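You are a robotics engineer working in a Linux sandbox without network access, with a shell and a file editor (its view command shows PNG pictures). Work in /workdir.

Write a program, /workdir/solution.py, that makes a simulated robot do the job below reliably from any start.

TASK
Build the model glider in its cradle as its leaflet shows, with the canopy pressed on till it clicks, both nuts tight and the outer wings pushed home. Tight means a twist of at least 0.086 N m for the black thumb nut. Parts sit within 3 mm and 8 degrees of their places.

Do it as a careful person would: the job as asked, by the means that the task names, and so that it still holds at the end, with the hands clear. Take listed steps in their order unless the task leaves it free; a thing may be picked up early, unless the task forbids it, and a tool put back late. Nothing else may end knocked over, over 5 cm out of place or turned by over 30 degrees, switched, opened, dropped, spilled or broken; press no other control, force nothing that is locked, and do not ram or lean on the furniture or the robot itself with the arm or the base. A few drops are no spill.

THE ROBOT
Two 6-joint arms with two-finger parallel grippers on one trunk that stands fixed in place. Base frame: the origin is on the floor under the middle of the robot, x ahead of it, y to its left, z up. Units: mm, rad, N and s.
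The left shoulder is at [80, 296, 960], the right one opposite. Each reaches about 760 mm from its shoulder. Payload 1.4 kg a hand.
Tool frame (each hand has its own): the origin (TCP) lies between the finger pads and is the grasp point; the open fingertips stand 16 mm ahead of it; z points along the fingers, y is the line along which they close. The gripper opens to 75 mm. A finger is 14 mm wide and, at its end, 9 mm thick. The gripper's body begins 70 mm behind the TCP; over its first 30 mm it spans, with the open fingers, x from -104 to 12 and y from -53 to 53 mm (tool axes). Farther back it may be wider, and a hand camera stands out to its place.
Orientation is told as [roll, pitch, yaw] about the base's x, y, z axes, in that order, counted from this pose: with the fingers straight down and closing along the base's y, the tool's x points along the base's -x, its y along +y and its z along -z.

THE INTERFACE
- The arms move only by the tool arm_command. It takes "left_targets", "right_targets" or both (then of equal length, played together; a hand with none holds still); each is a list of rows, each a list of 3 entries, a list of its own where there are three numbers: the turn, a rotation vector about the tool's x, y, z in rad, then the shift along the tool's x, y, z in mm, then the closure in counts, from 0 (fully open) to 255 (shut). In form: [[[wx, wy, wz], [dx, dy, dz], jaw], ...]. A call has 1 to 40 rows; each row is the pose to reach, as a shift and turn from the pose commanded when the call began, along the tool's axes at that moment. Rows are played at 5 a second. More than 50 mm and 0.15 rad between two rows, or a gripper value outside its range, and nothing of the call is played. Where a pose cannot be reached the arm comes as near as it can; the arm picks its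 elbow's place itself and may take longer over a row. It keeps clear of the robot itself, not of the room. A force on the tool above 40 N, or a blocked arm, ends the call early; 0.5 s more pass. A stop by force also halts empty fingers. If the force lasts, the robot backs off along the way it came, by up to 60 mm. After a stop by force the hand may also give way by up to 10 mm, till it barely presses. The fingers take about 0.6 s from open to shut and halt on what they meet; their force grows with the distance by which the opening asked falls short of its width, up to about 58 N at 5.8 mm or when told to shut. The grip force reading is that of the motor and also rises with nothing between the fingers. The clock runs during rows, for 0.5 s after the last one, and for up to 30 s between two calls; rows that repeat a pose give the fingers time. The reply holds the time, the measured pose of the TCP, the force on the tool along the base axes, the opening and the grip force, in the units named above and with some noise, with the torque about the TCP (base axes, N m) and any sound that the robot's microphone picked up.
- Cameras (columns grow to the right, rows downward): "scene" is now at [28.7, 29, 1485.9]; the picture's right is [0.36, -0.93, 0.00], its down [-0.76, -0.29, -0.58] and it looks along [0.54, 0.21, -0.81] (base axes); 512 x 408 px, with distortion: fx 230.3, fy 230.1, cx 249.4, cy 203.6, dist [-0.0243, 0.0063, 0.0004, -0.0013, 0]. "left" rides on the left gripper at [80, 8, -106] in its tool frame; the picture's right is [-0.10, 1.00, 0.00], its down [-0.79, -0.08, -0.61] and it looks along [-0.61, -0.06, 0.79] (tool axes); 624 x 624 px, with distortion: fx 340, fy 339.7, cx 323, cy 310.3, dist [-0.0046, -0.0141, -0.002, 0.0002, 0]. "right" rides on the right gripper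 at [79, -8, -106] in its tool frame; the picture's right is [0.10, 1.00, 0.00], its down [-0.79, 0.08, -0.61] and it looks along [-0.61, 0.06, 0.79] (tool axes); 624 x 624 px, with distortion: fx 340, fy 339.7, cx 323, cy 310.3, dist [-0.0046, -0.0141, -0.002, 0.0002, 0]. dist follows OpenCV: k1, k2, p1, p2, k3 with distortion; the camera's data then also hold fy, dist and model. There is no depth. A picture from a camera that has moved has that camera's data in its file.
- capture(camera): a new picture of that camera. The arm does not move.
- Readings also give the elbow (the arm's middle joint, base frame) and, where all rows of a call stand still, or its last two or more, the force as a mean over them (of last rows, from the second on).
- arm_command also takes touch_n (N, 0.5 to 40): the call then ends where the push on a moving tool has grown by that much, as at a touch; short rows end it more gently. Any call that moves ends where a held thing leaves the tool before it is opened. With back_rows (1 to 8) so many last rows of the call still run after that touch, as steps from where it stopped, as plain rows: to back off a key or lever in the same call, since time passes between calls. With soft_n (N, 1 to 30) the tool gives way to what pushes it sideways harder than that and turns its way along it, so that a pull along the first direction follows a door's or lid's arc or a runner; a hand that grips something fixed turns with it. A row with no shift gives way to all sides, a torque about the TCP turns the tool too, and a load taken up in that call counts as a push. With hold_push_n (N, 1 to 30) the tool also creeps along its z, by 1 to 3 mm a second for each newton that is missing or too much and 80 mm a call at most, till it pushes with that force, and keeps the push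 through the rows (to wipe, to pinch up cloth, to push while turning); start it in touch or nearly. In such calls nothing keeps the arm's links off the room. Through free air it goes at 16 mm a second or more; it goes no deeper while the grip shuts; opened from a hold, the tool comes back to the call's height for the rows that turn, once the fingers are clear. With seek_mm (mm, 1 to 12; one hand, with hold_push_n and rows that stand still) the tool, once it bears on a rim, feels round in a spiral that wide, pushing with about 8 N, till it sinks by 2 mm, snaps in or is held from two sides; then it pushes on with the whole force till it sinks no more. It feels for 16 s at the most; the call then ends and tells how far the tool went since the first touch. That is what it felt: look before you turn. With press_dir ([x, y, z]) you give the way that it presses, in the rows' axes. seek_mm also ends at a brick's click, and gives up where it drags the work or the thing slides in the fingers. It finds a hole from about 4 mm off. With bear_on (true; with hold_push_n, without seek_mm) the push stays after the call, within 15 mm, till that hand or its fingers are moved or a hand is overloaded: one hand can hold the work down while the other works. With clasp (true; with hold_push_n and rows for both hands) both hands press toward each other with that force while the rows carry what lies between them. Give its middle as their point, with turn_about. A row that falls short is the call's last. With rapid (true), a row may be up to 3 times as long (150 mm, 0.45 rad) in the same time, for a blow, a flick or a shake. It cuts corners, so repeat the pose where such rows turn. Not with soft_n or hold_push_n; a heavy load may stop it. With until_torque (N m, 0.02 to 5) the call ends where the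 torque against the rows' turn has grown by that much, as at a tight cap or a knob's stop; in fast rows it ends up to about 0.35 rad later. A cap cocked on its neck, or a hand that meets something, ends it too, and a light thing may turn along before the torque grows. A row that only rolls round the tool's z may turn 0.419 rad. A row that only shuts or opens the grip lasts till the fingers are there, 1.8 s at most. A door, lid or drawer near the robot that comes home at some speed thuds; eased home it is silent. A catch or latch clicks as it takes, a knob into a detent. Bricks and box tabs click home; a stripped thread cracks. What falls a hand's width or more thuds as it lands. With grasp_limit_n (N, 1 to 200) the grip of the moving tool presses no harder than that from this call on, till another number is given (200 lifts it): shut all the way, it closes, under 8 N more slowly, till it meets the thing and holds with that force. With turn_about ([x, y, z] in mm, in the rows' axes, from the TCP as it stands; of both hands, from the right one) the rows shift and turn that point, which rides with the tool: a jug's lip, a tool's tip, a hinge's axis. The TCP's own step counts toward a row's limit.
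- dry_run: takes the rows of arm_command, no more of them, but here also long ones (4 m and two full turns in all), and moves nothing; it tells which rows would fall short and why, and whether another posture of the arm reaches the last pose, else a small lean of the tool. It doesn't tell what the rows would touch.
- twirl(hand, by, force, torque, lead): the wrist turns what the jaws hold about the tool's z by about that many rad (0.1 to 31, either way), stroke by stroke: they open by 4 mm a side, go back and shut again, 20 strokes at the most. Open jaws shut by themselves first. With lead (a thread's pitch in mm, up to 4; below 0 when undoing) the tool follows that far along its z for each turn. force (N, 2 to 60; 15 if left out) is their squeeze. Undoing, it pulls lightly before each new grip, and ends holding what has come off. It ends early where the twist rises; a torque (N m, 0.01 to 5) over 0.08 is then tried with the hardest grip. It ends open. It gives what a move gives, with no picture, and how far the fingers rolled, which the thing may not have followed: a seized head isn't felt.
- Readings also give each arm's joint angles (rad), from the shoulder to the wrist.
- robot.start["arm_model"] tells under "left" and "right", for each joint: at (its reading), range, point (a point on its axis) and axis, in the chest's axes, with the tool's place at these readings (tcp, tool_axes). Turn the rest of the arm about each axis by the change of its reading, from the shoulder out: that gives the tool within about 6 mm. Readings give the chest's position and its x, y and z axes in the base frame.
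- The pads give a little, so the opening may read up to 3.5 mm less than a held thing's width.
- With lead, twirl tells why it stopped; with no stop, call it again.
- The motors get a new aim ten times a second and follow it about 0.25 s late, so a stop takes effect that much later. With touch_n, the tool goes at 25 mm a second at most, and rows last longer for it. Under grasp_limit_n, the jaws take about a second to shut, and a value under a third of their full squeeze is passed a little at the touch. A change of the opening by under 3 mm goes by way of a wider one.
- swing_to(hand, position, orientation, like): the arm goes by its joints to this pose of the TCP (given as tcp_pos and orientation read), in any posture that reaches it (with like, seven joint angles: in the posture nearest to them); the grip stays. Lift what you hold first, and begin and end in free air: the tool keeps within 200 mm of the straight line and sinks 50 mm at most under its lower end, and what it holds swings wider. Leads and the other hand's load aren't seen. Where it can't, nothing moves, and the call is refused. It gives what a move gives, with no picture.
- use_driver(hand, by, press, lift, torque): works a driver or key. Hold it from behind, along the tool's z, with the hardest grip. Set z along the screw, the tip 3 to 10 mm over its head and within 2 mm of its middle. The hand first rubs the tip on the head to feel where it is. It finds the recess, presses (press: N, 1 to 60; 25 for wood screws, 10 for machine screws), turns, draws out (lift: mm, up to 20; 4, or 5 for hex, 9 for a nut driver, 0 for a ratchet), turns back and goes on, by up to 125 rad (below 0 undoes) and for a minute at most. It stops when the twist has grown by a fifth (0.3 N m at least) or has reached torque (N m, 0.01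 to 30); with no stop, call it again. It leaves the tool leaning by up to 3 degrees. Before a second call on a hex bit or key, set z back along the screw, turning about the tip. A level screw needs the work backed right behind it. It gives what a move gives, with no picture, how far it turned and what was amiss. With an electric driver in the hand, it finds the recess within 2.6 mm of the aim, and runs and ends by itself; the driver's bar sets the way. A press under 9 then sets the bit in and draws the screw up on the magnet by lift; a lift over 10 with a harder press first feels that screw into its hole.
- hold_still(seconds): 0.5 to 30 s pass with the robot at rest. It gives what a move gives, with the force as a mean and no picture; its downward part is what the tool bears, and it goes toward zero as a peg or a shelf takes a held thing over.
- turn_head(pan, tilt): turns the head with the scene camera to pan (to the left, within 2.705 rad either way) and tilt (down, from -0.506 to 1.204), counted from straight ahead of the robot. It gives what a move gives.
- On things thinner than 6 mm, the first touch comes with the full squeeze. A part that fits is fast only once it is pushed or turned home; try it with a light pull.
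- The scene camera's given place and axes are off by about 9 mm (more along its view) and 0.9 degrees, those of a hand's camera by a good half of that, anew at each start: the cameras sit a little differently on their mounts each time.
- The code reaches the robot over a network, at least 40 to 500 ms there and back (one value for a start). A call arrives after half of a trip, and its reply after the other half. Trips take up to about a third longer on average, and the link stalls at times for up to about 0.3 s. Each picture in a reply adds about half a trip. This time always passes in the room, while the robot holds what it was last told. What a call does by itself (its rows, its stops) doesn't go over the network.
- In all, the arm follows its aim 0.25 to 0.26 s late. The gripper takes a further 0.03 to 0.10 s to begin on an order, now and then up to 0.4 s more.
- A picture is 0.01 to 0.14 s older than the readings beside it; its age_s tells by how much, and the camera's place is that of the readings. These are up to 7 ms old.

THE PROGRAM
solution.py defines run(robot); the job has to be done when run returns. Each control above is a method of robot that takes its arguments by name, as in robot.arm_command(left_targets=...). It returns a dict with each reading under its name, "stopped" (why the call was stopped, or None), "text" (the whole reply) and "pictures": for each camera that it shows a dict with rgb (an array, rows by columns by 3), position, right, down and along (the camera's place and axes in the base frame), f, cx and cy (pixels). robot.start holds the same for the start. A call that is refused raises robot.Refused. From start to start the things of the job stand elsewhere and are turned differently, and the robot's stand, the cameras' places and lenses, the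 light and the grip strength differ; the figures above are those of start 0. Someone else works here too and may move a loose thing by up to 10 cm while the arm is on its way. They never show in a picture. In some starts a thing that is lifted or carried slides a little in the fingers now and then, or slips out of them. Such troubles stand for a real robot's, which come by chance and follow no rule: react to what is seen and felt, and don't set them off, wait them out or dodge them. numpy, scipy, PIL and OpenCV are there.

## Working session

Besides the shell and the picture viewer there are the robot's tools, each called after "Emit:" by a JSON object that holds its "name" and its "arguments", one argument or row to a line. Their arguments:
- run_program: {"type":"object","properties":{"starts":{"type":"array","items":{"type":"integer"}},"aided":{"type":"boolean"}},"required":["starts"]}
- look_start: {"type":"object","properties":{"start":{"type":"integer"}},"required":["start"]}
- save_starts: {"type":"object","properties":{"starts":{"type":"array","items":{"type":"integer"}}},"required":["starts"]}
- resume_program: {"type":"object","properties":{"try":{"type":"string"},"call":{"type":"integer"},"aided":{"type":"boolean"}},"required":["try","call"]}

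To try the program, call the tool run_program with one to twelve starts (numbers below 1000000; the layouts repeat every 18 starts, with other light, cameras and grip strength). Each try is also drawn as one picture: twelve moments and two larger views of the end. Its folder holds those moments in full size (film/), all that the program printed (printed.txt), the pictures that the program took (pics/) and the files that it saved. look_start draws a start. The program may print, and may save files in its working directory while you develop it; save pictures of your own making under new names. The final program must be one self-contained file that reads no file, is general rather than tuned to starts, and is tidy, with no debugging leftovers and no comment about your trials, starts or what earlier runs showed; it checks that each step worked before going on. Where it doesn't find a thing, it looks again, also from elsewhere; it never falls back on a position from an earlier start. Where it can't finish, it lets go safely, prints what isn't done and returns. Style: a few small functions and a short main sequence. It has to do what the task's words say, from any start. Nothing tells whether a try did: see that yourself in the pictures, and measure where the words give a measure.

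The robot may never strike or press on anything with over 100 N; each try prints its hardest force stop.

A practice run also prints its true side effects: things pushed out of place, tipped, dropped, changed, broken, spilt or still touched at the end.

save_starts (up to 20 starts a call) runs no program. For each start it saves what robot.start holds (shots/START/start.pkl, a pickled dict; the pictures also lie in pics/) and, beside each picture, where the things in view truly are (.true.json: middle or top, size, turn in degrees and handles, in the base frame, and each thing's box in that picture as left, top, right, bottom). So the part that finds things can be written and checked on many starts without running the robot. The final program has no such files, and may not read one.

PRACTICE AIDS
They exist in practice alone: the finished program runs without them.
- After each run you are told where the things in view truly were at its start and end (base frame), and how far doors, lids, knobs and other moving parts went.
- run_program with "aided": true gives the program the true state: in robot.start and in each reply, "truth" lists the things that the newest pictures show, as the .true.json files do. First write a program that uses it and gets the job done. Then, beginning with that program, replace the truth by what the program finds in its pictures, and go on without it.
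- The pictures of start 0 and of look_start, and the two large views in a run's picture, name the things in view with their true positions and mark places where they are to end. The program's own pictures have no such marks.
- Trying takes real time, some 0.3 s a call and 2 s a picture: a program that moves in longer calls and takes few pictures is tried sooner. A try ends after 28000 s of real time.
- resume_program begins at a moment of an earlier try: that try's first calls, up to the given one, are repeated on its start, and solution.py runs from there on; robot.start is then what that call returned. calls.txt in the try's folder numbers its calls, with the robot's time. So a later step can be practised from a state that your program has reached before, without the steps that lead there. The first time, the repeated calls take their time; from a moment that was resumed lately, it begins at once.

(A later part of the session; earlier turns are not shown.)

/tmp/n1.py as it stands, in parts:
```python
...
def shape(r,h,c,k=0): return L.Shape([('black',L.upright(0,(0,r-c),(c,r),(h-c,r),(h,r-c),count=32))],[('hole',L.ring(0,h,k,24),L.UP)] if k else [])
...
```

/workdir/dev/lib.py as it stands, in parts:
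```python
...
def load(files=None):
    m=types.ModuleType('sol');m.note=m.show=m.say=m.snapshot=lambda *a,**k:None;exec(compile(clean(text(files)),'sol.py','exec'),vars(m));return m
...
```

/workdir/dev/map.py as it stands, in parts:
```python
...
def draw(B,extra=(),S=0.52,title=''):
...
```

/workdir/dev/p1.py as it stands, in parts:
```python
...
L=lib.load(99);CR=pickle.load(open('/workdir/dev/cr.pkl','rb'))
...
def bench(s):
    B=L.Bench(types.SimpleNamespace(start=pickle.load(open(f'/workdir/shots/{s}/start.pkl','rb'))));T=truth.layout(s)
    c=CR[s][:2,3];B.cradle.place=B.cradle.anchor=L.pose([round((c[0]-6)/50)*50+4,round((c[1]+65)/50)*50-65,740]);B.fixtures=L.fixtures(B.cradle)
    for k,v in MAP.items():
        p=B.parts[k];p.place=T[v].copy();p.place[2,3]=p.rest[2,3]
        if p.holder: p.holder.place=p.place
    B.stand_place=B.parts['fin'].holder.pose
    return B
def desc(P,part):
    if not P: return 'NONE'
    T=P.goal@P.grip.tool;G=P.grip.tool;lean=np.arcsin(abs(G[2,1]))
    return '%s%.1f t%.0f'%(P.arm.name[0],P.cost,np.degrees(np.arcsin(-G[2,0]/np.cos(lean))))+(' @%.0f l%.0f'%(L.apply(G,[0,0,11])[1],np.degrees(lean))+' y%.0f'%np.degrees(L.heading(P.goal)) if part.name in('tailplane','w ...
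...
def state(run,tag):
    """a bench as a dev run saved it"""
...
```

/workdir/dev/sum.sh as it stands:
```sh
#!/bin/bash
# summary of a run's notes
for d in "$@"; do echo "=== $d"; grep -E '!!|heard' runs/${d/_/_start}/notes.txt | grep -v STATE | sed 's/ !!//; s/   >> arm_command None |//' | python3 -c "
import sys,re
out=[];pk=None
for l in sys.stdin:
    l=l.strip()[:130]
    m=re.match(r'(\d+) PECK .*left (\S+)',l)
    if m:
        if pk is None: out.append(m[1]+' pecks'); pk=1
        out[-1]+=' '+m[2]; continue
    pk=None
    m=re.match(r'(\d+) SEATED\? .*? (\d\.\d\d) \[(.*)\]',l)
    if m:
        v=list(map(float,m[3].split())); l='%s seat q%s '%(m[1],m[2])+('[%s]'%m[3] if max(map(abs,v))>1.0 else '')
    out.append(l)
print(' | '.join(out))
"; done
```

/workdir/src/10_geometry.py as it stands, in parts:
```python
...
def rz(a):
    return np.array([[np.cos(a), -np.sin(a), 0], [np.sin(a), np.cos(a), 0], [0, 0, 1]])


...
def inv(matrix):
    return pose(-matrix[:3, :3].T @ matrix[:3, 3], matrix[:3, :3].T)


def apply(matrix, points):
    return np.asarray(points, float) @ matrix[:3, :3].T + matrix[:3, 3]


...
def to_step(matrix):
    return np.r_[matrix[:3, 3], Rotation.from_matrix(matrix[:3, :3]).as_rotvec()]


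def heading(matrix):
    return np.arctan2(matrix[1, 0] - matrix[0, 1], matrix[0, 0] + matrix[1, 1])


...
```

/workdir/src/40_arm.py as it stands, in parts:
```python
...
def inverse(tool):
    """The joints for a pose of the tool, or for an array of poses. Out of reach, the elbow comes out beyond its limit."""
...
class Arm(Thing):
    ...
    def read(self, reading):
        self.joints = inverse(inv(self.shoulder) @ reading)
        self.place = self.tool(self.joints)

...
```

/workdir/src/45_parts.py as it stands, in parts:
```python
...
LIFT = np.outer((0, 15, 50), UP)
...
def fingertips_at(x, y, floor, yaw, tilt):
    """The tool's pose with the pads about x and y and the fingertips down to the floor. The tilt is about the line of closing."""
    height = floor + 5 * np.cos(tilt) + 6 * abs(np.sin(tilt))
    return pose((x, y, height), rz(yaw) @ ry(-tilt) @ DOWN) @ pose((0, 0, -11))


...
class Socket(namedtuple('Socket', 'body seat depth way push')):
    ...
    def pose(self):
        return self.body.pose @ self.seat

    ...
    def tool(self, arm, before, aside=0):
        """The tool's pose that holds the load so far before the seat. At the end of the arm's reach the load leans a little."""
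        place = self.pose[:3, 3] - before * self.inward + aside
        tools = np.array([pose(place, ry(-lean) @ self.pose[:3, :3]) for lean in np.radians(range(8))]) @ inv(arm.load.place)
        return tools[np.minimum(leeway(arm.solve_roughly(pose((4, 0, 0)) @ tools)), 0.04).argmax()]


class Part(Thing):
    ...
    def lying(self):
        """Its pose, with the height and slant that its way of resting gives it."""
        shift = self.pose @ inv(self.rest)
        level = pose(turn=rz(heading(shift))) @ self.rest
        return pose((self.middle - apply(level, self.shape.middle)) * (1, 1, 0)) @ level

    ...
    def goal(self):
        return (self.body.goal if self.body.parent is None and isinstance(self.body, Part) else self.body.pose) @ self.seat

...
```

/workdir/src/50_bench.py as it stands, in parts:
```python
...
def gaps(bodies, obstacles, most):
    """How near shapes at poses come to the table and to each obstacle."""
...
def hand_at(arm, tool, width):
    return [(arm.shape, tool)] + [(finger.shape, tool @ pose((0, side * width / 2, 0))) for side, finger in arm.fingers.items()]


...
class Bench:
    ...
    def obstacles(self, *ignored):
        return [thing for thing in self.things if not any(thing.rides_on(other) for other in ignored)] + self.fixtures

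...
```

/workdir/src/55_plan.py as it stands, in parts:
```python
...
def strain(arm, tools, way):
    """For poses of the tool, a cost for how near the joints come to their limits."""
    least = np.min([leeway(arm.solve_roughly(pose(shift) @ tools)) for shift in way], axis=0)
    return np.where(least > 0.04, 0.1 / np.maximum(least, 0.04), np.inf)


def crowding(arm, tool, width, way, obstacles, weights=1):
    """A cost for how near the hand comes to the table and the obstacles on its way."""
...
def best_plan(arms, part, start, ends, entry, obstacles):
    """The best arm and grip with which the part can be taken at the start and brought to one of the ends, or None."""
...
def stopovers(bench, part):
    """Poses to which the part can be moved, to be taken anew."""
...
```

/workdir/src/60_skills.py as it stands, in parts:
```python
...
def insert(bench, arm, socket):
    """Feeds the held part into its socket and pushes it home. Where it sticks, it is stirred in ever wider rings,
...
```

```bash
cd /workdir; cat src/20_models.py; cat dev/harness.py; cat dev/x0.py; cat dev/p1.py
```

```text
# ---------------------------------------------------------------- models of the parts

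UP, SPARE_SLOT = (0, 0, 1), (0, 80, 0)
COLOURS = {  # typical colour, tolerance of its tint, darkest and lightest value
    'mat': ((75, 115, 92), 0.03, 40, 190), 'white': ((240, 238, 232), 0.035, 130, 400), 'black': ((42, 44, 43), 0.05, 0, 75),
    'grey': ((107, 111, 111), 0.025, 60, 200), 'slate': ((54, 60, 54), 0.05, 30, 95), 'steel': ((160, 155, 155), 0.05, 70, 400), 'hole': ((120, 110, 100), 1.0, 0, 400),
    'blue': ((38, 64, 135), 0.08, 50, 230), 'red': ((226, 55, 48), 0.07, 110, 400), 'green': ((58, 185, 92), 0.05, 110, 300),
    'orange': ((237, 122, 38), 0.045, 150, 400), 'yellow': ((160, 135, 22), 0.06, 60, 400), 'brass': ((165, 128, 38), 0.045, 65, 400),
    'olive': ((74, 71, 29), 0.085, 30, 400), 'copper': ((130, 62, 20), 0.08, 35, 300), 'wood': ((152, 106, 61), 0.04, 60, 250), 'ply': ((205, 173, 116), 0.03, 120, 400)}


def mirrored(points):
    points = np.array(points, float)
    return np.vstack([points, points[::-1] * (1, -1, 1)])


def box(x0, x1, y0, y1, z0, z1):
    return np.array(list(product((x0, x1), (y0, y1), (z0, z1))), float)


def slab(outline, z0, z1):
    return mirrored([(x, y, z) for z in (z0, z1) for x, y in outline])


def oblong(x0, x1, half, z):
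    return mirrored([(x0, half, z), (x1, half, z)])


def ring(x, z, radius, count=16):
    angles = np.arange(count) * 2 * np.pi / count
    return np.c_[x + radius * np.cos(angles), radius * np.sin(angles), np.full(count, z)]


def upright(x, *profile, count=24):
    """A turned body on a vertical axis, from (height, radius) pairs."""
    return np.vstack([ring(x, z, radius, count) for z, radius in profile])


def lying(z, *profile, count=20):
    """A turned body along x, from (x, radius) pairs."""
    return upright(z, *profile, count=count)[:, ::-1]


def cradle_shape():
    def cheek(x0, x1, y0, y1, z0, z1):
        return np.array([(x, y, z) for x in (x0, x1) for y, z in ((y0, z0), (y1, z0), (y1, z1), (y0 + ~4.46, z1), (y0, z1 - ~2.26))])
    plate, half, end, top, post, post_half, inner, outer = ~8.46, ~23.54, ~55.14, ~29.76, ~45.54, ~14.40, ~18.51, ~40.99
    cheeks = [cheek(x0, x1, inner, half, top, ~46.66) for x0, x1 in ((-end, -outer), (outer, end))]
    cheeks.append(cheek(~188.05, ~200.11, ~9.44, post_half, post, ~55.70))
    solids = [('ply', slab([(~-71.01, 36), (~223.84, 36)], 0, plate)), ('wood', box(-end, end, -half, half, plate, top)),
              ('wood', box(~182.18, ~205.90, -post_half, post_half, plate, post))]
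    return Shape(solids + [('wood', c * (1, side, 1)) for c in cheeks for side in (1, -1)], [('hole', oblong(~-26.76, ~34.45, ~3.69, top), UP)])


def fuselage_shape():
    deck, half, seat, seat_half, tail, tail_half = ~29.76, ~17.82, ~45.71, ~13.71, ~31.57, ~9.15
    sections = [(~-116.56, ~2.92, ~23.14, 15), (~-110.58, ~8.03, ~26.55, 8), (~-98.81, ~12.78, ~29.18, 3), (~-80.57, ~16.35, deck, 0),
                (~-59.17, half, deck, 0), (~50.91, half, deck, 0), (~80.08, ~13.51, deck, 8), (~107.30, ~6.74, deck, 18)]
    hull = mirrored([(x, w, top - drop) for x, w, top, _ in sections for drop in (0, 1)])
    belly = mirrored([point for x, w, top, low in sections for point in
                      ((x, w - 0.3, top - 1), (x, w - 0.3, 0.6 * low + 0.4 * top), (x, 0.7 * w, 0.9 * low + 0.1 * top), (x, 0.4 * w, low))])
    solids = [('white', hull), ('', belly), ('black', lying(~23.75, (105, 5), (159, 5))), ('black', box(~-30.60, ~29.19, -3, 3, ~-8.09, 0)),
              ('white', slab([(~-3.89, seat_half), (~50.53, seat_half), (~76.06, ~9.75), (~89.26, ~6.03)], deck, seat)),
              ('white', box(~158.80, ~232.09, -tail_half, tail_half, ~17.77, tail))]
    for x, foot, top, radius in ((~19.32, seat, ~63.20, 2.4), (~43.26, seat, ~52.14, 2), (~175.06, tail, ~45.12, 2.4), (~195.02, tail, ~37.89, 2)):
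        solids.append(('steel', upright(x, (foot, radius), (top, radius), count=12)))
    holes = [ring(~-68.60, deck, ~7.44, 24), oblong(~-55.16, ~-14.16, ~9.50, deck), oblong(~65.27, ~83.06, ~2.87, seat), oblong(~207.02, ~226.86, ~2.90, tail)]
    x0, x1, z0, z1 = ~-55.58, ~44.25, ~17.96, ~22.00
    stripe = np.array([(x0, half, z0), (x1, half, z0), (x1, half, z1), (x0, half, z1)])
    return Shape(solids, [('hole', hole, UP) for hole in holes] + [('hole', stripe * (1, side, 1), (0, side, 0)) for side in (1, -1)])


def aerofoil(y, front=-28, rear=28, thickness=1.0):
    profile = [(-28, 0), (-28, ~4.52), (~-25.23, ~7.15), (~-17.18, ~9.60), (-8, 10), (~6.29, ~8.37), (28, ~2.96), (28, 0)]
    return np.array([(front + (x + 28) / 56 * (rear - front), y, z * thickness) for x, z in profile])


def centre_shape():
    end, front, rear, under, over, slope = ~44.37, ~-13.12, ~-3.19, ~3.21, ~6.16, ~0.12
    sections = ((end, 0, 0), (~65.29, 0, 0), (~70.24, ~2.47, ~0.96))
    tongue = np.array([(x, y, z + slope * (y - end)) for y, dx, dz in sections for x in (front + dx, rear - dx) for z in (under + dz, over - dz)])
    return Shape([('white', mirrored(aerofoil(end))), ('black', tongue), ('black', tongue * (1, -1, 1))],
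                 [('hole', ring(~-10.13, ~9.85, ~2.84), UP), ('hole', ring(~13.83, ~6.05, ~2.34), UP)])


def wing_shape(colour, side):
    joint = aerofoil(~40.23)
    outer = [joint, aerofoil(~110.49, ~-25.94, ~24.84, ~0.87), aerofoil(~155.09, ~-20.12, ~20.91, ~0.66), aerofoil(170, ~-9.25, ~16.84, ~0.41)]
    x0, x1, z0, z1 = ~-13.67, ~-2.60, ~3.43, ~6.82
    socket = np.array([(x0, 0, z0), (x1, 0, z0), (x1, 0, z1), (x0, 0, z1)])
    return Shape([('white', np.vstack([aerofoil(0), joint]) * (1, side, 1)), (colour, np.vstack(outer) * (1, side, 1))],
                 [('hole', socket, (0, -side, 0))])


def tailplane_shape():
    top, tip = ~5.74, ~66.18
    return Shape([('orange', slab([(~-21.29, ~12.00), (~-10.30, ~58.09), (~-1.22, tip), (21, tip)], 0, top))],
                 [('hole', ring(~-7.19, top, ~2.93), UP), ('hole', ring(~12.84, top, ~2.41), UP)])


def pod_shape():
    axis, radius, rear, hub, prop, half, tab = ~48.75, ~9.15, ~12.06, ~19.08, ~22.10, ~4.46, ~8.59
    stations = ((3, 0.5, ~2.41), (~15.41, ~1.09, ~4.09), (~30.24, 0.8, ~2.17))
    blade = np.array([(prop + s * dx, y, s * dz) for y, dx, dz in stations for s in (1, -1)] + [(prop + 1, 13, 0), (prop - 1, 13, 0)])
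    return Shape([('grey', lying(axis, (~-22.15, ~2.20), (~-17.07, ~7.13), (~-9.11, radius), (rear, radius))),
                  ('copper', lying(axis, (rear, 7.5), (hub, 7.5))), ('black', lying(axis, (hub, ~3.75), (~24.70, ~3.58), (~29.49, 0.5), count=10)),
                  ('black', blade + (0, 0, axis)), ('black', blade * (1, -1, -1) + (0, 0, axis)),
                  ('slate', box(~-10.57, ~10.49, -half, half, 12, axis - 7)), ('slate', box(-tab, tab, -2.5, 2.5, 0, 12))])


def fin_shape():
    top = ~55.86
    outline = ((~-12.14, 0), (~4.82, ~51.88), (~9.84, top), (~25.66, top), (~29.83, ~51.95), (~25.81, 0))
    return Shape([('blue', mirrored([(x, 3, z) for x, z in outline])), ('', box(-9.5, 9.5, -2.5, 2.5, -11, 0))])


def canopy_shape():
    sections = ((-46, ~5.68, ~1.77), (~-37.92, ~12.07, ~10.95), (~-23.34, ~16.35, ~17.62), (~0.08, ~17.39, ~21.23), (~24.62, ~17.27, ~20.98), (46, ~16.47, ~19.01))
    arch = np.abs([(np.cos(a), np.sin(a)) for a in np.linspace(0, np.pi / 2, 7)]) ** ~0.63
    return Shape([('blue', mirrored([(x, half * c, height * s) for x, half, height in sections for c, s in arch]))])


def battery_shape():
    label = ~16.88
    return Shape([('yellow', box(-20, 20, -9, 9, 0, 24))], [('yellow', oblong(-label, label, ~6.39, 24), UP)])


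def weight_shape():
    """The weight, whose bright side mirrors the mat."""
    return Shape([('olive', upright(0, (0, 5.5), (1.5, 7), (22, 7))), ('brass', upright(0, (22, 7), (22.5, 7), (24, 5.5)))])


def nut_shape():
    return Shape([('black', upright(0, (0, 7.9), (1, 8.9), (10, 8.9), (11, 7.9)))])


def rack_shape(front, rear, half, rail):
    """A holder's plate and its two rails, under a part that lies on them."""
    return Shape([('', box(front, rear, -half, half, -18, -12))]
                 + [('', box(front + 5, rear - 5, y - 4, y + 4, -12, 0)) for y in (rail, -rail)])


def trestle_shape():
    """The fuselage's holder, under the fuselage."""
    cheeks = [box(x, x + 20, y, y + 8, 0, 16) for x, y in product((-60, 36), (-26, 18))]
    return Shape([('', block) for block in (box(-61, 189, -26, 26, -16, 0), box(165, 189, -15, 15, 0, 16), *cheeks)])


def stand_shape():
    """The fin's holder with its spare slot, under the fin."""
    return Shape([('wood', box(-25, 25, -20, 100, -20, 0))], [('hole', oblong(-10.3, 10.3, 3.3, 0) + SPARE_SLOT, UP)])


def finger_shape(side):
    """A finger in the tool's frame, with the jaws shut."""
    sections = ((16, -6.6, 5.7, 0.3, 2.7), (2.2, -18.6, 5.8, 0.35, 5.0), (-12.8, -31.9, 5.9, 1.15, 7.7), (-54.4, -68.7, 6.2, 3.5, 25.0))
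    corners = np.array([(x, side * y, z) for z, far, near, inner, outer in sections for x in (far, near) for y in (inner, outer)])
    return Shape([('', corners[k:k + 8]) for k in (0, 4, 8)] + [('', box(-97, 6.2, -25 * side, 26 * side, -64, -55))],
                 [('hole', corners[[2, 6, 14, 15, 11, 3]], (1, 0, 0)), ('hole', corners[[0, 4, 12, 14, 6, 2]], (0, -side, 0))])


def hand_shape():
    """The gripper's body, the wrist and the camera on its stalk, in the tool's frame."""
    camera = apply(pose((80, 0, -106), ry(-0.66)), box(-15, 15, -24, 24, -28, 0))
    return Shape([('black', box(-104, 12, -53, 53, -100, -62)), ('', upright(-44, (-200, 70), (-125, 70), (-100, 35), count=8)),
                  ('black', camera), ('', box(0, 85, -20, 20, -140, -112))])
# ---- development harness (appended by dev/build.py)
import pickle, traceback, time, base64
LOG, TEXT, PICS, CALLS = [], [], [], [0]; cv2.setNumThreads(1)
def fmt(v, n=1): return '[' + ' '.join('%.*f' % (n, x) for x in v) + ']'
def say(*a, loud=False):
    s = '%d ' % CALLS[0] + ' '.join(map(str, a)); TEXT.append(s)
    if loud: TEXT[-1] += ' !!'
    if 'END' in s or 'Traceback' in s: print(s)
def note(tag, arm, goal=None):
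    s = ''
    if goal is not None:
        s = 'err %s rot %s' % (fmt(arm.pose[:3, 3] - goal[:3, 3]), fmt(np.degrees(Rotation.from_matrix(arm.pose[:3, :3] @ goal[:3, :3].T).as_rotvec())))
    say(tag, arm.name[0], 'z%.1f' % arm.pose[2, 3], s, 'lag', fmt((forward(arm.aim) - forward(arm.joints))[:3, 3]), 'F', fmt(arm.force, 0), 'T', fmt(arm.torque, 2), 'dj', fmt((arm.aim - arm.joints) * 1000, 0), 'w%.1f' % arm.width)
def show(bench, thing, pictures, before, support):
    p = pictures[-1]; now = thing.pose; c = thing.shape.middle
    say('FIT', thing.name, 'q%.2f' % support, 'at', fmt(now[:3, 3]), fmt(np.degrees(Rotation.from_matrix(now[:3, :3]).as_rotvec())), 'moved', fmt(apply(now, c) - apply(before, c)), fmt(np.degrees(Rotation.from_matrix(now[:3, :3] @ before[:3, :3].T).as_rotvec())))
    scene = [t for t in bench.things if t.name != thing.name] + [thing]
    uv = [trace(p, t, scene)[1] for t in scene if t.rides_on(thing)]
    PICS.append(dict(call=p.shot['call'], at=CALLS[0], name=thing.name, uv=np.vstack(uv).astype('f4'), q=support, camera=p.camera, pose=now, before=before, joints=getattr(p, 'joints', None), free=np.packbits(p.free), scene={t.name: t.pose for t in scene}))
class Recorder:
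    def __init__(s, robot): s.r, s.start, s.Refused = robot, robot.start, robot.Refused
    def __getattr__(s, name):
        def call(**kw):
            rep = getattr(s.r, name)(**kw); CALLS[0] += 1
            for p in rep.get('pictures', {}).values(): p['call'] = CALLS[0]
            LOG.append(dict(n=CALLS[0], name=name, kw=kw, rep={k: v for k, v in rep.items() if k not in ('pictures', 'arm_model')}, pics={c: {k: v for k, v in p.items() if k != 'rgb'} for c, p in rep.get('pictures', {}).items()}))
            odd = [l for l in rep['text'].split('\n') if not re.match(r'time|left_|right_|chest|head pan|taken|(left|right) joints allow|truth', l)]
            if odd or rep.get('stopped'): say('  >>', name, rep.get('stopped'), '|', ' '.join(odd)[:400])
            return rep
        return call
def snapshot(bench, tag):
    things = {t.name: (t.place, t.parent.name if t.parent else None) for t in bench.things}
    arms = {a.name: {k: v for k, v in vars(a).items() if isinstance(v, (np.ndarray, int, float)) or k == 'sightings'} for a in bench.arms}
    pickle.dump(dict(things=things, arms=arms, call=CALLS[0]), open('state_%s.pkl' % tag.replace(' ', '_'), 'wb')); say('STATE', tag, 't=%.0f cpu=%.0f' % (time.time() - T0, time.process_time())); flush()
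def restore(robot, state):
    start = robot.start
    robot.start = dict(BLANK); bench = Bench(robot); robot.start = start
    every = {t.name: t for t in [bench.cradle, *bench.arms, *bench.parts.values(), *[p.holder for p in bench.parts.values() if p.holder]]}
    for a in bench.arms:
        vars(a).update(state['arms'][a.name])
        for side, finger in a.fingers.items(): finger.place = pose((0, side * a.width / 2, 0))
    for n, (place, parent) in state['things'].items():
        every[n].place, every[n].parent = place, every.get(parent)
        if parent in ('left', 'right'): every[parent].load = every[n]
    bench.fixtures = fixtures(bench.cradle); CALLS[0] = state['call']
    return bench
BLANK = {h + k: v for h in ('left', 'right') for k, v in (('_orientation', [0, 0, 0]), ('_tcp_pos', [350, 0, 980]), ('_width', 75), ('_ft_torque', [0, 0, 0]), ('_wrist_force', [0, 0, 0]))}
BLANK['text'] = ''
BLANK['pictures'] = {h: dict(position=[0, 0, 0], right=[1, 0, 0], down=[0, 1, 0], along=[0, 0, 1]) for h in ('left', 'right')}
main = run
def run(robot):
    global T0
    T0 = time.time(); robot = Recorder(robot)
    for p in robot.start.get('pictures', {}).values(): p['call'] = 0
    try:
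        experiment(restore(robot, pickle.loads(base64.b64decode(STATE))) if STATE else Bench(robot)) if experiment else main(robot)
    except Exception:
        say(traceback.format_exc()[-900:], loud=True)
    finally:
        say('END t=%.0f cpu=%.0f' % (time.time() - T0, time.process_time()), loud=True); flush(); pickle.dump(dict(log=LOG, fits=PICS, start={k: {c: {a: b for a, b in p.items() if a != 'rgb'} for c, p in v.items()} if k == 'pictures' else v for k, v in robot.start.items()}), open('log.pkl', 'wb'))
def flush(): open('notes.txt', 'w').write('\n'.join(TEXT) + '\n')
experiment = None
import sys,time,pickle; sys.path.insert(0,'/workdir/dev')
import lib,truth,numpy as np,types
L=lib.load(99);CR=pickle.load(open('/workdir/dev/cr.pkl','rb'))
MAP={'fuselage':'fuselage','battery':'battery','weight':'weight','canopy':'canopy','tailplane':'tailplane','wing centre':'centre','wing nut':'nut','tail nut':'nut2','fin':'fin','pod':'pod','green wing':'green','red wing':'red'}
def bench(s):
    B=L.Bench(types.SimpleNamespace(start=pickle.load(open(f'/workdir/shots/{s}/start.pkl','rb'))));T=truth.layout(s)
    c=CR[s][:2,3];B.cradle.place=B.cradle.anchor=L.pose([round((c[0]-6)/50)*50+4,round((c[1]+65)/50)*50-65,740]);B.fixtures=L.fixtures(B.cradle)
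    for k,v in MAP.items():
        p=B.parts[k];p.place=T[v].copy();p.place[2,3]=p.rest[2,3]
        if p.holder: p.holder.place=p.place
    B.stand_place=B.parts['fin'].holder.pose
    return B
def desc(P,part):
    if not P: return 'NONE'
    T=P.goal@P.grip.tool;G=P.grip.tool;lean=np.arcsin(abs(G[2,1]))
    return '%s%.1f t%.0f'%(P.arm.name[0],P.cost,np.degrees(np.arcsin(-G[2,0]/np.cos(lean))))+(' @%.0f l%.0f'%(L.apply(G,[0,0,11])[1],np.degrees(lean))+' y%.0f'%np.degrees(L.heading(P.goal)) if part.name in('tailplane','wing centre') else '')
if __name__=='__main__':
  for s in eval(sys.argv[1]):
    B=bench(s);o=[];t0=time.time()
    for k,p in B.parts.items():
        P=L.plan_stopover(B,p)
        if P: o.append('*%s>(%d,%d,%d) %s'%(k[:6],*P.goal[:2,3],np.degrees(L.heading(P.goal)),desc(P,p)));p.place=P.goal
    t1=time.time()
    for k,p in B.parts.items():
        P=L.best_plan(B.arms,p,p.pose,p.goal@p.seatings,p.entry,B.obstacles(p))
        if not P or P.cost>3.2 or k in('tailplane','wing centre'): o.append(k[:6]+':'+desc(P,p))
        if k=='tailplane' and P and P.goal[2,3]>p.goal[2,3]+1:
            p.put(P.goal,p.body);a,t=L.plan_twist(B,p);o[-1]+=' tw%s t%.0f y%.0f'%(a.name[0],np.degrees(np.arcsin(-t[2,0])),np.degrees(L.heading(t[:3,:3]@L.DOWN)))
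        p.put(p.goal,p.body)
    print(s,'%.0f+%.0fs'%(t1-t0,time.time()-t1),' | '.join(o),flush=True)
def state(run,tag):
    """a bench as a dev run saved it"""
    st=pickle.load(open('/workdir/runs/%s/state_%s.pkl'%(run.replace('_','_start'),tag),'rb'));B=bench(0)
    every={t.name:t for t in [B.cradle,*B.arms,*B.parts.values(),*[p.holder for p in B.parts.values() if p.holder]]}
    for a in B.arms: vars(a).update(st['arms'][a.name])
    for p in B.parts.values(): p.forget()
    for n,(place,parent) in st['things'].items(): every[n].place=every[n].anchor=place;every[n].parent=every.get(parent)
    B.fixtures=L.fixtures(B.cradle);return B
```

```bash
cd /workdir; grep -n "trunk'" old/src_025/45_parts.py | cut -c1-200; cat dev/yaw.py; cat dev/map.py | head -30; grep -h "robot's body\|meet the robot" runs/02[3-7]*/notes.txt | cut -c1-200 | head
```

```text
128:    return [*found, Thing('trunk', Shape([('black', box(-200, 115, -380, 380, 600, 1060))]), pose())]
"""yaw.py name RUN_START...: true yaw of a plate relative to the fuselage, at changes, with the step that was going on"""
import sys,pickle,re
for r in sys.argv[2:]:
    d='/workdir/runs/'+r.replace('_','_start');D=pickle.load(open(d+'/log.pkl','rb'));N=[l.split() for l in open(d+'/notes.txt') if l[:1].isdigit()]
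    marks={int(l[0]):(' '.join(l[2:4])[:7] if l[1]=='PLAN' else 'T'+l[2][:3] if l[1]=='turned' and l[3] in '123' else l[1]) for l in N if l[1] in('PLAN','stroke') or l[1]=='turned' and l[3]!='0'};out=[];last=None;on=False
    for e in D['log']:
        c=[t for t in e['rep'].get('truth') or [] if sys.argv[1] in t['name'] and 'holder' not in t['name'] and t['centre'][2]>800 and t['centre'][2]<823]
        on=on or bool(c)
        if on and e['n'] in marks: out.append('<%s>'%marks[e['n']])
        if c and c[0]['yaw']!=last: last=c[0]['yaw'];out.append('%d'%(last+90))
    print(r,' '.join(out))
"""map.py layouts: plan views"""
import sys; sys.path.insert(0,'/workdir/dev')
from p1 import *
import cv2
def draw(B,extra=(),S=0.52,title=''):
    im=np.full((int(620*S),int(1000*S),3),255,'u1')
    P=lambda p:np.c_[(500-p[:,1])*S,(780-p[:,0])*S].round().astype('i4')
    for v in range(200,800,100): cv2.line(im,(0,int((780-v)*S)),(999,int((780-v)*S)),(225,225,225))
    for v in range(-400,500,100): cv2.line(im,(int((500-v)*S),0),(int((500-v)*S),999),(225,225,225))
    for t in sorted(list(B.things)+list(extra),key=lambda t:'holder' not in t.name and t.name!='cradle'):
        for c,pts in t.shape.solids:
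            h=cv2.convexHull(P(L.apply(t.pose,pts)));col=L.COLOURS[c][0][::-1] if c else (150,170,190)
            cv2.fillConvexPoly(im,h,col);cv2.polylines(im,[h],True,(0,0,0))
    cv2.putText(im,title,(4,16),0,.6,(0,0,255));return im
if __name__=='__main__':
    ims=[draw(bench(s),title=str(s)) for s in eval(sys.argv[1])]
    cv2.imwrite('/tmp/m1.png',np.vstack([np.hstack(ims[k:k+3]) for k in range(0,len(ims),3)]))
202   >> arm_command None | left hand out of reach, approached as far as the arm can: row 11 (row 11: the arm would meet the robot's body; short by 4.0 mm and 0.0 rad)
244   >> arm_command None | left hand out of reach, approached as far as the arm can: row 1 (row 1: the arm would meet the robot's body; short by 10.0 mm and 0.0 rad)
285   >> arm_command None | left hand out of reach, approached as far as the arm can: row 1 (row 1: the arm would meet the robot's body; short by 7.0 mm and 0.017 rad)
```

```bash
cd /workdir; dev/sum.sh 027_90 027_101 | sed 's/PLAN /\n/g' | cut -c1-700; cat dev/ed.py; cat dev/mock.py
```

```text
=== 027_90
49 SURVEY batter 1.00 tail n 1.00 | 49 STOPOVER pod left 1.1 [464.9 335.3 740.0 0.0 0.0 1.6] | 73 STOPOVER fin left 1.4 [599.8 260.2 759.7 0.0 -0.0 0.3] | 94 pecks 19.6 16.5 12.7 8.2 4.5 0.4 | 110 STOPOVER tailplane None 0.0 [5.7 8.2 0.0 0.0 0.0 1.0] | 110 POKE right 3.5 [-12 -52 9 4 -27 18] | 120 WRENCHED [-5.63 -4.29 -0.59 0.00 -0.00 -0.78] | 120 WRENCH left -0.8 [-4 6 18 -20 -36 -54] [0.61 4.38 0.79 -0.00 0.00 0.49] | 137 WRENCHED [-3.88 -5.69 1.83 -0.00 -0.00 -0.25] | 137 TROUBLE tailplane neither arm can push the tailplane round | 137 STOPOVER tailplane None 0.0 [-4.4 0.2 1.0 -0.0 0.0 0.2] | 137 TROUBLE tailplane neither arm can push the tailplane round | 137 STOPOVER tailplane None 0.0
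fuselage right 1.7 [12 0 29 0 -45 0] | 155 pecks 11.5 9.2 8.8 7.7 6.0 1.9 0.2 0.8 -0.5 | 177 seat q0.62  | 177 
battery left 1.7 [-2 0 33 0 -10 0] | 198 pecks 16.6 15.3 14.0 13.3 8.4 5.9 3.8 0.5 0.6 0.6 | 222 seat q0.88 [-0.1 -0.4 0.2 0.3 1.1 0.1] | 222 
weight left 1.8 [4 1 34 -36 -5 -161] | 242 pecks 19.2 15.7 11.1 7.9 3.8 -0.4 -0.5 -0.4 | 262 seat q0.65  | 262 
canopy left 2.0 [6 -0 19 0 -10 0] | 280 pecks 16.2 13.5 9.7 7.6 5.1 | 289 heard: snap | 290 pecks 1.0 | 296 seat q0.58  | 296 STOPOVER tailplane None 0.0 [-4.4 0.2 1.0 -0.0 0.0 0.2] | 296 TROUBLE tailplane neither arm can push the tailplane round | 296 STOPOVER tailplane None 0.0 [-4.4 0.2 1.0 -0.0 0.0 0.2] | 296 TROUBLE tailplane neither arm can push the tailplane round | 296 STOPOVER tailplane None 0.0 [-4.4 0.2 1.0 -0.0 0.0 0.2] | 296 TROUBLE tailplane neither arm can push the tailplane round | 296 STOPOVER tailplane None 0.0 [-4.4 0.2 1.0 -0.0 0.0 0.2] | 296 TROUBLE tailplane neither arm can push the tailplane round | 296 STOPOVER tailplane None 0.0 [-4.4 0.2 1.0 -0.0 0.0 0.2] | 296 TROU
=== 027_101
63 SURVEY batter 0.97 weight 1.09 fin 0.96 | 63 STOPOVER fin left 1.2 [548.5 128.4 759.7 0.0 -0.0 0.2] | 83 pecks 20.7 15.6 10.4 5.2 0.9 | 97 
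fuselage right 1.3 [15 0 30 0 -25 0] | 119 pecks 13.4 9.7 6.1 3.0 0.3 0.2 -0.2 | 137 seat q0.78  | 137 
battery left 1.5 [1 -0 33 8 -0 179] | 156 pecks 20.7 14.5 10.5 6.3 2.4 0.5 0.6 0.5 | 176 seat q0.85 [-0.4 0.2 -0.5 -0.5 -1.2 -0.5] | 176 
weight left 2.2 [0 0 32 0 0 -45] | 196 pecks 20.2 13.0 10.4 5.3 2.2 0.2 -1.7 | 214 seat q0.66  | 214 
canopy left 1.9 [5 -0 20 0 -15 0] | 216 TROUBLE canopy the canopy lies elsewhere | 216 TROUBLE canopy neither arm can bring the canopy to its seat | 216 TROUBLE canopy neither arm can bring the canopy to its seat | 216 TROUBLE canopy neither arm can bring the canopy to its seat | 216 TROUBLE canopy neither arm can bring the canopy to its seat | 216 TROUBLE canopy neither arm can bring the canopy to its seat | 216 TROUBLE canopy neither arm can bring the canopy to its seat | 216 TROUBLE canopy neither arm can bring the canopy to its seat | 216 TROUBLE canopy neither arm can bring the canopy to its seat | 216 TROUBLE canopy neither arm can bring the canopy to its seat | 216 STOPPED neither arm
def sub(f,a,b,n=1):
    f='/workdir/'+f;t=open(f).read(); assert a in t,(f,a); open(f,'w').write(t.replace(a,b,n))
def fn(f,name,new):
    """replace a top-level function, or a method if the new text is indented"""
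    import re
    f='/workdir/'+f;t=open(f).read();ind='    ' if new.startswith('    ') else ''
    m=re.search(r'^%sdef %s\(.*?(?=\n+%s\S|\n+\S|\Z)'%(ind,name,ind),t,re.S|re.M);assert m,name
    open(f,'w').write(t[:m.start()]+new.rstrip('\n')+t[m.end():]+('' if t[m.end():] else '\n'))
"""mock.py "layouts": runs the main sequence on a contact-free, picture-free mock robot"""
import sys,time,pickle,types,traceback; sys.path.insert(0,'/workdir/dev')
import p1,numpy as np
from scipy.spatial.transform import Rotation as R
L=p1.L;L.fmt=lambda v,n=1:'['+' '.join('%.*f'%(n,x) for x in v)+']'
OUT=[]
def say(*a,loud=False):
    if a[0] in('TROUBLE','SKIP','STOPOVER','WRENCH','POKE','PRESS') : OUT.append(' '.join(map(str,a[:5 if a[0]=='STOPOVER' else 9])))
    if a[0]=='PLAN' and float(a[3])>6: OUT.append(' '.join(map(str,a[1:])))
    if a[0]=='stroke': OUT.append('st %s%s'%a[1:3])
L.say=say;L.fit=lambda *a,**k:1.0;L.STATE=1
def look(s):
    s.picture=copy.copy(PIC);s.picture.camera=s.pose@s.mount;return s.picture
import copy;PIC=L.Picture(pickle.load(open("/workdir/shots/0/start.pkl","rb"))["pictures"]["left"],np.eye(4));PIC.cover=lambda t:None;PIC.free[400:]=0;L.Arm.look=look

L.insert=lambda b,arm,s:(arm.stir(s.tool(arm,s.depth),np.eye(3)[:2]*5),arm.line_to(s.tool(arm,0)),True)[2];L.FRICTION*=0
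_take=L.grasp
def take(b,p,a,g): b.robot.w=g.width-1;_take(b,p,a,g);b.robot.w=16.5
L.grasp=take
class Fake:
    def __init__(s,B): s.B=B;s.cmd={a.name:a.shoulder@L.forward(a.joints) for a in B.arms};s.w=16.5;s.rows=s.calls=s.turn=0
    def arm_command(s,rapid=False,until_torque=None,**k):
        (key,rows),=k.items();h=key.split('_')[0];arm=s.B.arms[h=='right'];T0=prev=s.cmd[h];s.calls+=1;s.rows+=len(rows);stop=None
        for w,d,j in rows:
            T=T0@L.from_step(np.r_[d,w]);st=L.to_step(L.inv(prev)@T);f=3 if rapid else 1
            assert np.linalg.norm(st[:3])<50*f and np.linalg.norm(st[3:])<.15*f,'row too long'
            if L.leeway(L.inverse(L.inv(arm.shoulder)@T))<0: OUT.append('LIMIT')
            prev=T
            if until_torque:
                s.turn+=1
                if s.turn%60>56: stop='torque grew';break
        s.cmd[h]=T
        return {'text':'','stopped':stop,h+'_tcp_pos':T[:3,3],h+'_orientation':R.from_matrix(T[:3,:3]@L.DOWN).as_euler('xyz'),h+'_width':s.w if j==255 else 75*(1-j/255),h+'_wrist_force':[0]*3,h+'_ft_torque':[0]*3}
L.Arm.clicked=property(lambda s:True,lambda s,v:None);L.Arm.renew_aim=lambda s:None;Fake.Refused=KeyError;L.print=lambda *a:OUT.append(' '.join(a))
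def ck(b,p):
    p.n=getattr(p,'n',0)+1
    if p.n==2: p.place=p.seat@L.raised(L.swivel(0.1),5)
    if p.n==3: p.place=p.seat
L.check_askew=ck
_B=L.Bench
for s in eval(sys.argv[1]):
    L.Bench=_B;B=p1.bench(s);B.robot=F=Fake(B);OUT.clear();t0=time.time();L.Bench=lambda r:B
    for a in B.arms: a.robot=F
    B.find_cradle=lambda:0;B.calibrate=lambda a:0;B.survey=lambda w:len(w)>1 or (_ for _ in ()).throw(L.Trouble('survey'))
    try: L.run(F)
    except Exception: OUT.append(traceback.format_exc()[-600:])
    print(s,'%.0fs %d calls'%(time.time()-t0,F.calls),' | '.join(OUT),flush=True)
```

```bash
cd /workdir; export OMP_NUM_THREADS=1; grep -l "robot's body" runs/0[12]*/notes.txt; cat > /tmp/a.py <<'E'
import sys,pickle,glob,re; sys.path.insert(0,'dev')
from p1 import *
from scipy.spatial.transform import Rotation as R
B=bench(0)
for d in sorted(glob.glob('runs/0[12]*/')):
    try: t=open(d+'notes.txt').read()
    except: continue
    if "robot's body" not in t: continue
    D=pickle.load(open(d+'log.pkl','rb'))
    for e in D['log']:
        r=e['rep']
        if "robot's body" in r['text']:
            h='left' if 'left hand' in r['text'] else 'right';a=B.arms[h=='right']
            T=L.pose(r[h+'_tcp_pos'],R.from_euler('xyz',r[h+'_orientation']).as_matrix()@L.DOWN)
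            pts=L.apply(T,a.shape.corners);k=pts[:,0].argmin()
            print(d,e['n'],h,T[:3,3].round(),np.degrees(r[h+'_orientation']).round(),'nearest',pts[k].round(),'wrist',L.apply(T,-L.WRIST_TO_TCP).round(),L.inverse(L.inv(a.shoulder)@T).round(2))
E
python3 /tmp/a.py; dev/sum.sh 027_103 027_105 | cut -c1-400; tail -n 12 runs/027_start103/notes.txt | cut -c1-200
```

```text
runs/025_start88/notes.txt
runs/025_start88/ 202 left [277. -36. 833.] [ -6. -38.   4.] nearest [117. -12. 857.] wrist [209. -24. 990.] [-1.14  0.4   2.02  0.35  0.57  1.07]
runs/025_start88/ 244 left [280. -36. 827.] [ -4. -36.   4.] nearest [121. -14. 858.] wrist [218. -28. 987.] [-1.12  0.43  1.98  0.39  0.54  1.07]
runs/025_start88/ 285 left [280. -35. 830.] [ -4. -37.   4.] nearest [121. -15. 859.] wrist [216. -29. 989.] [-1.13  0.43  1.97  0.4   0.56  1.08]
=== 027_103
7 STOPPED no clear way for the left arm | 9 END t=21 cpu=6
=== 027_105
26 STOPPED no clear way for the right arm | 28 END t=77 cpu=15
5 FIT cradle q0.73 at [398.1 -30.3 733.8] [-1.5 1.1 3.5] moved [6.8 1.3 -7.7] [-1.5 1.1 3.6]
7 FIT cradle q0.72 at [396.4 -25.2 740.4] [-1.0 1.0 -0.1] moved [5.2 1.3 -0.9] [-1.0 1.0 -0.0]
7 STOPPED no clear way for the left arm !!
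9 END t=21 cpu=6 !!
```

```bash
cd /workdir; export OMP_NUM_THREADS=1; cat > /tmp/a.py <<'E'
import sys,pickle,glob,re; sys.path.insert(0,'dev')
from map import *
B=state('027_90','canopy');B2=state('027_101','weight')
c=B2.parts['canopy'];c.place=L.pose((420,159,740),L.rz(np.radians(-112)))
cv2.imwrite('/tmp/m1.png',np.hstack([draw(B,S=0.9,title='90')[:,150:750],draw(B2,S=0.9,title='101')[:,50:650]]))
E
python3 /tmp/a.py
```

```text
(no output)
```

View /tmp/m1.png

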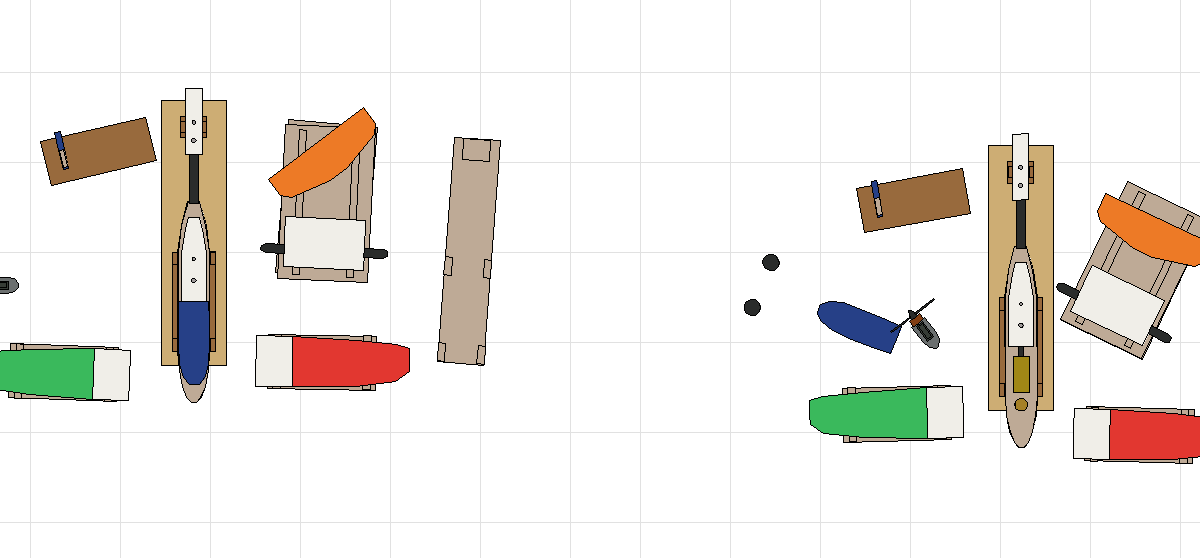

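```bash
cd /workdir; export OMP_NUM_THREADS=1; grep "FIT canopy" runs/027_start101/notes.txt | tail -3 | cut -c1-160; cat > /tmp/a.py <<'E'
import sys,pickle,glob,re; sys.path.insert(0,'dev')
from map import *
B=state('027_101','weight')
c=B.parts['canopy'];c.place=L.pose((420,159,740),L.rz(np.radians(-112)))
ob=B.obstacles(c)
tools=np.array([g.tool for g in c.grips])
for a in B.arms:
    s=L.strain(a,c.lying@tools,L.LIFT);e=L.strain(a,c.goal@tools,c.entry)
    for g,x,y in list(zip(c.grips,s,e))[::2]:
        if x<9:
            gp=L.gaps(L.hand_at(a,c.lying@g.tool,g.width+8),ob,10)
            print(a.name,'yaw%.0f t%.0f'%(np.degrees(L.heading(g.tool[:3,:3]@L.DOWN)),np.degrees(np.arcsin(-g.tool[2,0]))),'%.1f %.1f'%(x,y),[(n,round(v,1)) for n,v in zip(['table']+[t.name for t in ob],gp) if v<3])
B=state('027_90','canopy');p=B.parts['tailplane'];print(L.to_step(p.pose).round(2),L.to_step(p.holder.pose).round(2))
print(desc(L.best_plan(B.arms,p,p.lying,p.goal@p.seatings,p.entry,B.obstacles(p)),p))
for s in L.stopovers(B,p):
    P=L.best_plan(B.arms,p,s,p.goal@p.seatings,p.entry,B.obstacles(p))
    if P: print(L.to_step(L.inv(p.holder.pose)@s).round(2),desc(P,p))
E
python3 /tmp/a.py
```

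```text
33 FIT canopy q1.25 at [455.2 191.8 739.5] [0.0 0.0 -17.4] moved [0.0 0.0 0.0] [0.0 0.0 0.0]
216 FIT canopy q0.00 at [454.8 190.8 740.0] [-0.0 0.0 -17.2] moved [-0.4 -1.1 0.0] [-0.0 0.0 0.2]
216 FIT canopy q1.06 at [409.6 157.1 738.8] [-0.0 0.1 -22.0] moved [0.0 0.0 0.0] [0.0 0.0 0.0]
left yaw0 t-45 0.2 inf [('table', np.float64(-11.6)), ('cradle', np.float64(-18.1)), ('fuselage', np.float64(-26.5)), ('battery', np.float64(-27.7)), ('weight', np.float64(-16.6)), ('pod', np.float64(-19.4)), ('green wing', np.float64(-18.8)), ("green wing's holder", np.float64(-12.5))]
left yaw0 t-35 0.1 inf [('table', np.float64(2.2)), ('cradle', np.float64(1.2)), ('fuselage', np.float64(-5.9)), ('battery', np.float64(-2.0)), ('pod', np.float64(-13.8)), ('green wing', np.float64(-9.1)), ("green wing's holder", np.float64(-4.4))]
left yaw0 t-25 0.1 inf [('table', np.float64(2.2)), ('pod', np.float64(-12.3)), ('green wing', np.float64(1.9))]
left yaw0 t-15 0.1 1.3 [('table', np.float64(2.3)), ('pod', np.float64(-12.6))]
left yaw0 t-5 0.1 0.3 [('table', np.float64(2.4)), ('pod', np.float64(-11.6))]
left yaw0 t5 0.2 0.2 [('table', np.float64(2.5)), ('pod', np.float64(-5.4))]
left yaw0 t15 0.2 0.1 [('table', np.float64(2.6)), ('pod', np.float64(-0.4))]
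left yaw0 t25 0.2 0.1 [('table', np.float64(2.6))]
left yaw0 t35 0.3 0.1 [('table', np.float64(2.7))]
left yaw0 t45 0.6 0.1 [('table', np.float64(2.7))]
left yaw180 t-40 0.1 inf [('table', np.float64(-1.6)), ('wing nut', np.float64(-8.2)), ('tail nut', np.float64(-8.3))]
left yaw180 t-30 0.1 inf [('table', np.float64(2.2))]
left yaw180 t-20 0.1 inf [('table', np.float64(2.3))]
left yaw180 t-10 0.2 inf [('table', np.float64(2.4))]
left yaw180 t-0 0.2 inf [('table', np.float64(2.5))]
left yaw180 t10 0.2 inf [('table', np.float64(2.6))]
left yaw180 t20 0.2 inf [('table', np.float64(2.6)), ('pod', np.float64(0.5))]
left yaw180 t30 0.3 inf [('table', np.float64(2.7)), ('pod', np.float64(-1.0))]
left yaw180 t40 0.6 inf [('table', np.float64(2.7)), ('cradle', np.float64(-3.0)), ('fuselage', np.float64(-5.5)), ('battery', np.float64(2.5)), ('pod', np.float64(-5.0))]
right yaw180 t30 0.3 inf [('table', np.float64(2.7)), ('pod', np.float64(-1.0))]
right yaw180 t40 0.1 inf [('table', np.float64(2.7)), ('cradle', np.float64(-3.0)), ('fuselage', np.float64(-5.5)), ('battery', np.float64(2.5)), ('pod', np.float64(-5.0))]
right yaw180 t50 0.1 inf [('table', np.float64(2.7)), ('cradle', np.float64(-9.6)), ('fuselage', np.float64(-7.4)), ('battery', np.float64(2.0)), ('pod', np.float64(-12.2))]
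right yaw180 t60 0.1 inf [('table', np.float64(-19.3)), ('cradle', np.float64(-11.6)), ('pod', np.float64(-18.4))]
[ 6.0428e+02 -2.9930e+01  7.5928e+02 -0.0000e+00 -0.0000e+00  6.6000e-01] [ 6.0064e+02 -3.2450e+01  7.6031e+02 -1.0000e-02 -1.0000e-02 -8.0000e-02]
NONE
[-6.95 -7.19  0.    0.   -0.    0.8 ] l7.9 t40 @-7 l0 y49
[ 0.    0.    0.   -0.   -0.    0.96] l6.2 t40 @0 l0 y49
[ 5.74  8.19  0.   -0.   -0.    0.96] l8.0 t40 @-7 l0 y49
```

```bash
cd /workdir; export OMP_NUM_THREADS=1; cat > /tmp/a.py <<'E'
import sys,pickle,glob,re; sys.path.insert(0,'dev')
from map import *
np.set_printoptions(precision=1,suppress=True,linewidth=200)
B=state('027_101','weight')
c=B.parts['canopy'];c.place=L.pose((409.6,157.1,740),L.rz(np.radians(-22)))
ob=B.obstacles(c)
tools=np.array([g.tool for g in c.grips])
for a in B.arms:
    s=L.strain(a,c.lying@tools,L.LIFT);e=L.strain(a,c.goal@tools,c.entry)
    for g,x,y in list(zip(c.grips,s,e))[::2]:
        if x<9:
            gp=L.gaps(L.hand_at(a,c.lying@g.tool,g.width+8),ob,10)
            print(a.name,'yaw%.0f t%.0f'%(np.degrees(L.heading(g.tool[:3,:3]@L.DOWN)),np.degrees(np.arcsin(-g.tool[2,0]))),'%.1f %.1f'%(x,y),['%s %.0f'%(n,v) for n,v in zip(['table']+[t.name for t in ob],gp) if v<2])
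im=draw(B,S=1.6)[350:900,250:1000];cv2.imwrite('/tmp/m1.png',im)
B=state('027_90','canopy');p=B.parts['tailplane'];ob=B.obstacles(p)
skews=np.r_[0.58,0.7,np.linspace(0.82,1.05,5)]
for a in B.arms:
  for yaw in L.ALONG:
    for t in range(20,66,5):
        tools=[L.fingertips_at(0,0,1.5,yaw+s,np.radians(t)) for s in skews]
        st=L.strain(a,p.lying@tools,L.LIFT)
        if st.min()<9: print(a.name,'%.1f'%yaw,t,st,np.array([L.crowding(a,p.lying@x,67,L.LIFT[:2],ob) for x in tools]))
E
python3 /tmp/a.py
```

```text
left yaw0 t-25 2.5 inf ['fin -8', 'pod -5']
left yaw0 t-15 0.3 1.3 ['pod -7']
left yaw0 t-5 0.2 0.3 ['pod -9']
left yaw0 t5 0.1 0.2 ['pod -8']
left yaw0 t15 0.1 0.1 ['pod -7']
left yaw0 t25 0.1 0.1 ['pod -5']
left yaw0 t35 0.2 0.1 ['pod -3']
left yaw0 t45 0.2 0.1 ['pod -3']
left yaw0 t55 0.3 0.1 ['table -4', 'pod -4']
left 4.7 40 [0.4 0.6 inf inf inf inf inf] [inf inf 1.3 1.3 1.4 inf inf]
left 4.7 45 [0.2 0.2 0.2 0.3 0.4 0.6 inf] [inf inf 1.3 1.4 inf inf inf]
left 4.7 50 [0.1 0.1 0.2 0.2 0.2 0.2 0.3] [inf inf 1.3 1.4 inf inf inf]
left 4.7 55 [0.1 0.1 0.1 0.1 0.1 0.2 0.2] [inf inf 1.3 1.4 inf inf inf]
left 4.7 60 [0.1 0.1 0.1 0.1 0.1 0.1 0.1] [inf inf inf inf inf inf inf]
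left 4.7 65 [0.1 0.1 0.1 0.1 0.1 0.1 0.1] [inf inf inf inf inf inf inf]
right 4.7 40 [inf inf 0.5 0.4 0.3 0.3 0.2] [inf inf 1.3 1.3 1.4 inf inf]
right 4.7 45 [inf 0.3 0.2 0.2 0.2 0.2 0.2] [inf inf 1.3 1.4 inf inf inf]
right 4.7 50 [0.3 0.2 0.2 0.1 0.1 0.1 0.1] [inf inf 1.3 1.4 inf inf inf]
right 4.7 55 [0.2 0.1 0.1 0.1 0.1 0.1 0.1] [inf inf 1.3 1.4 inf inf inf]
right 4.7 60 [0.2 0.1 0.1 0.1 0.1 0.1 0.1] [inf inf inf inf inf inf inf]
right 4.7 65 [0.1 0.1 0.1 0.1 0.1 0.1 0.1] [inf inf inf inf inf inf inf]
```

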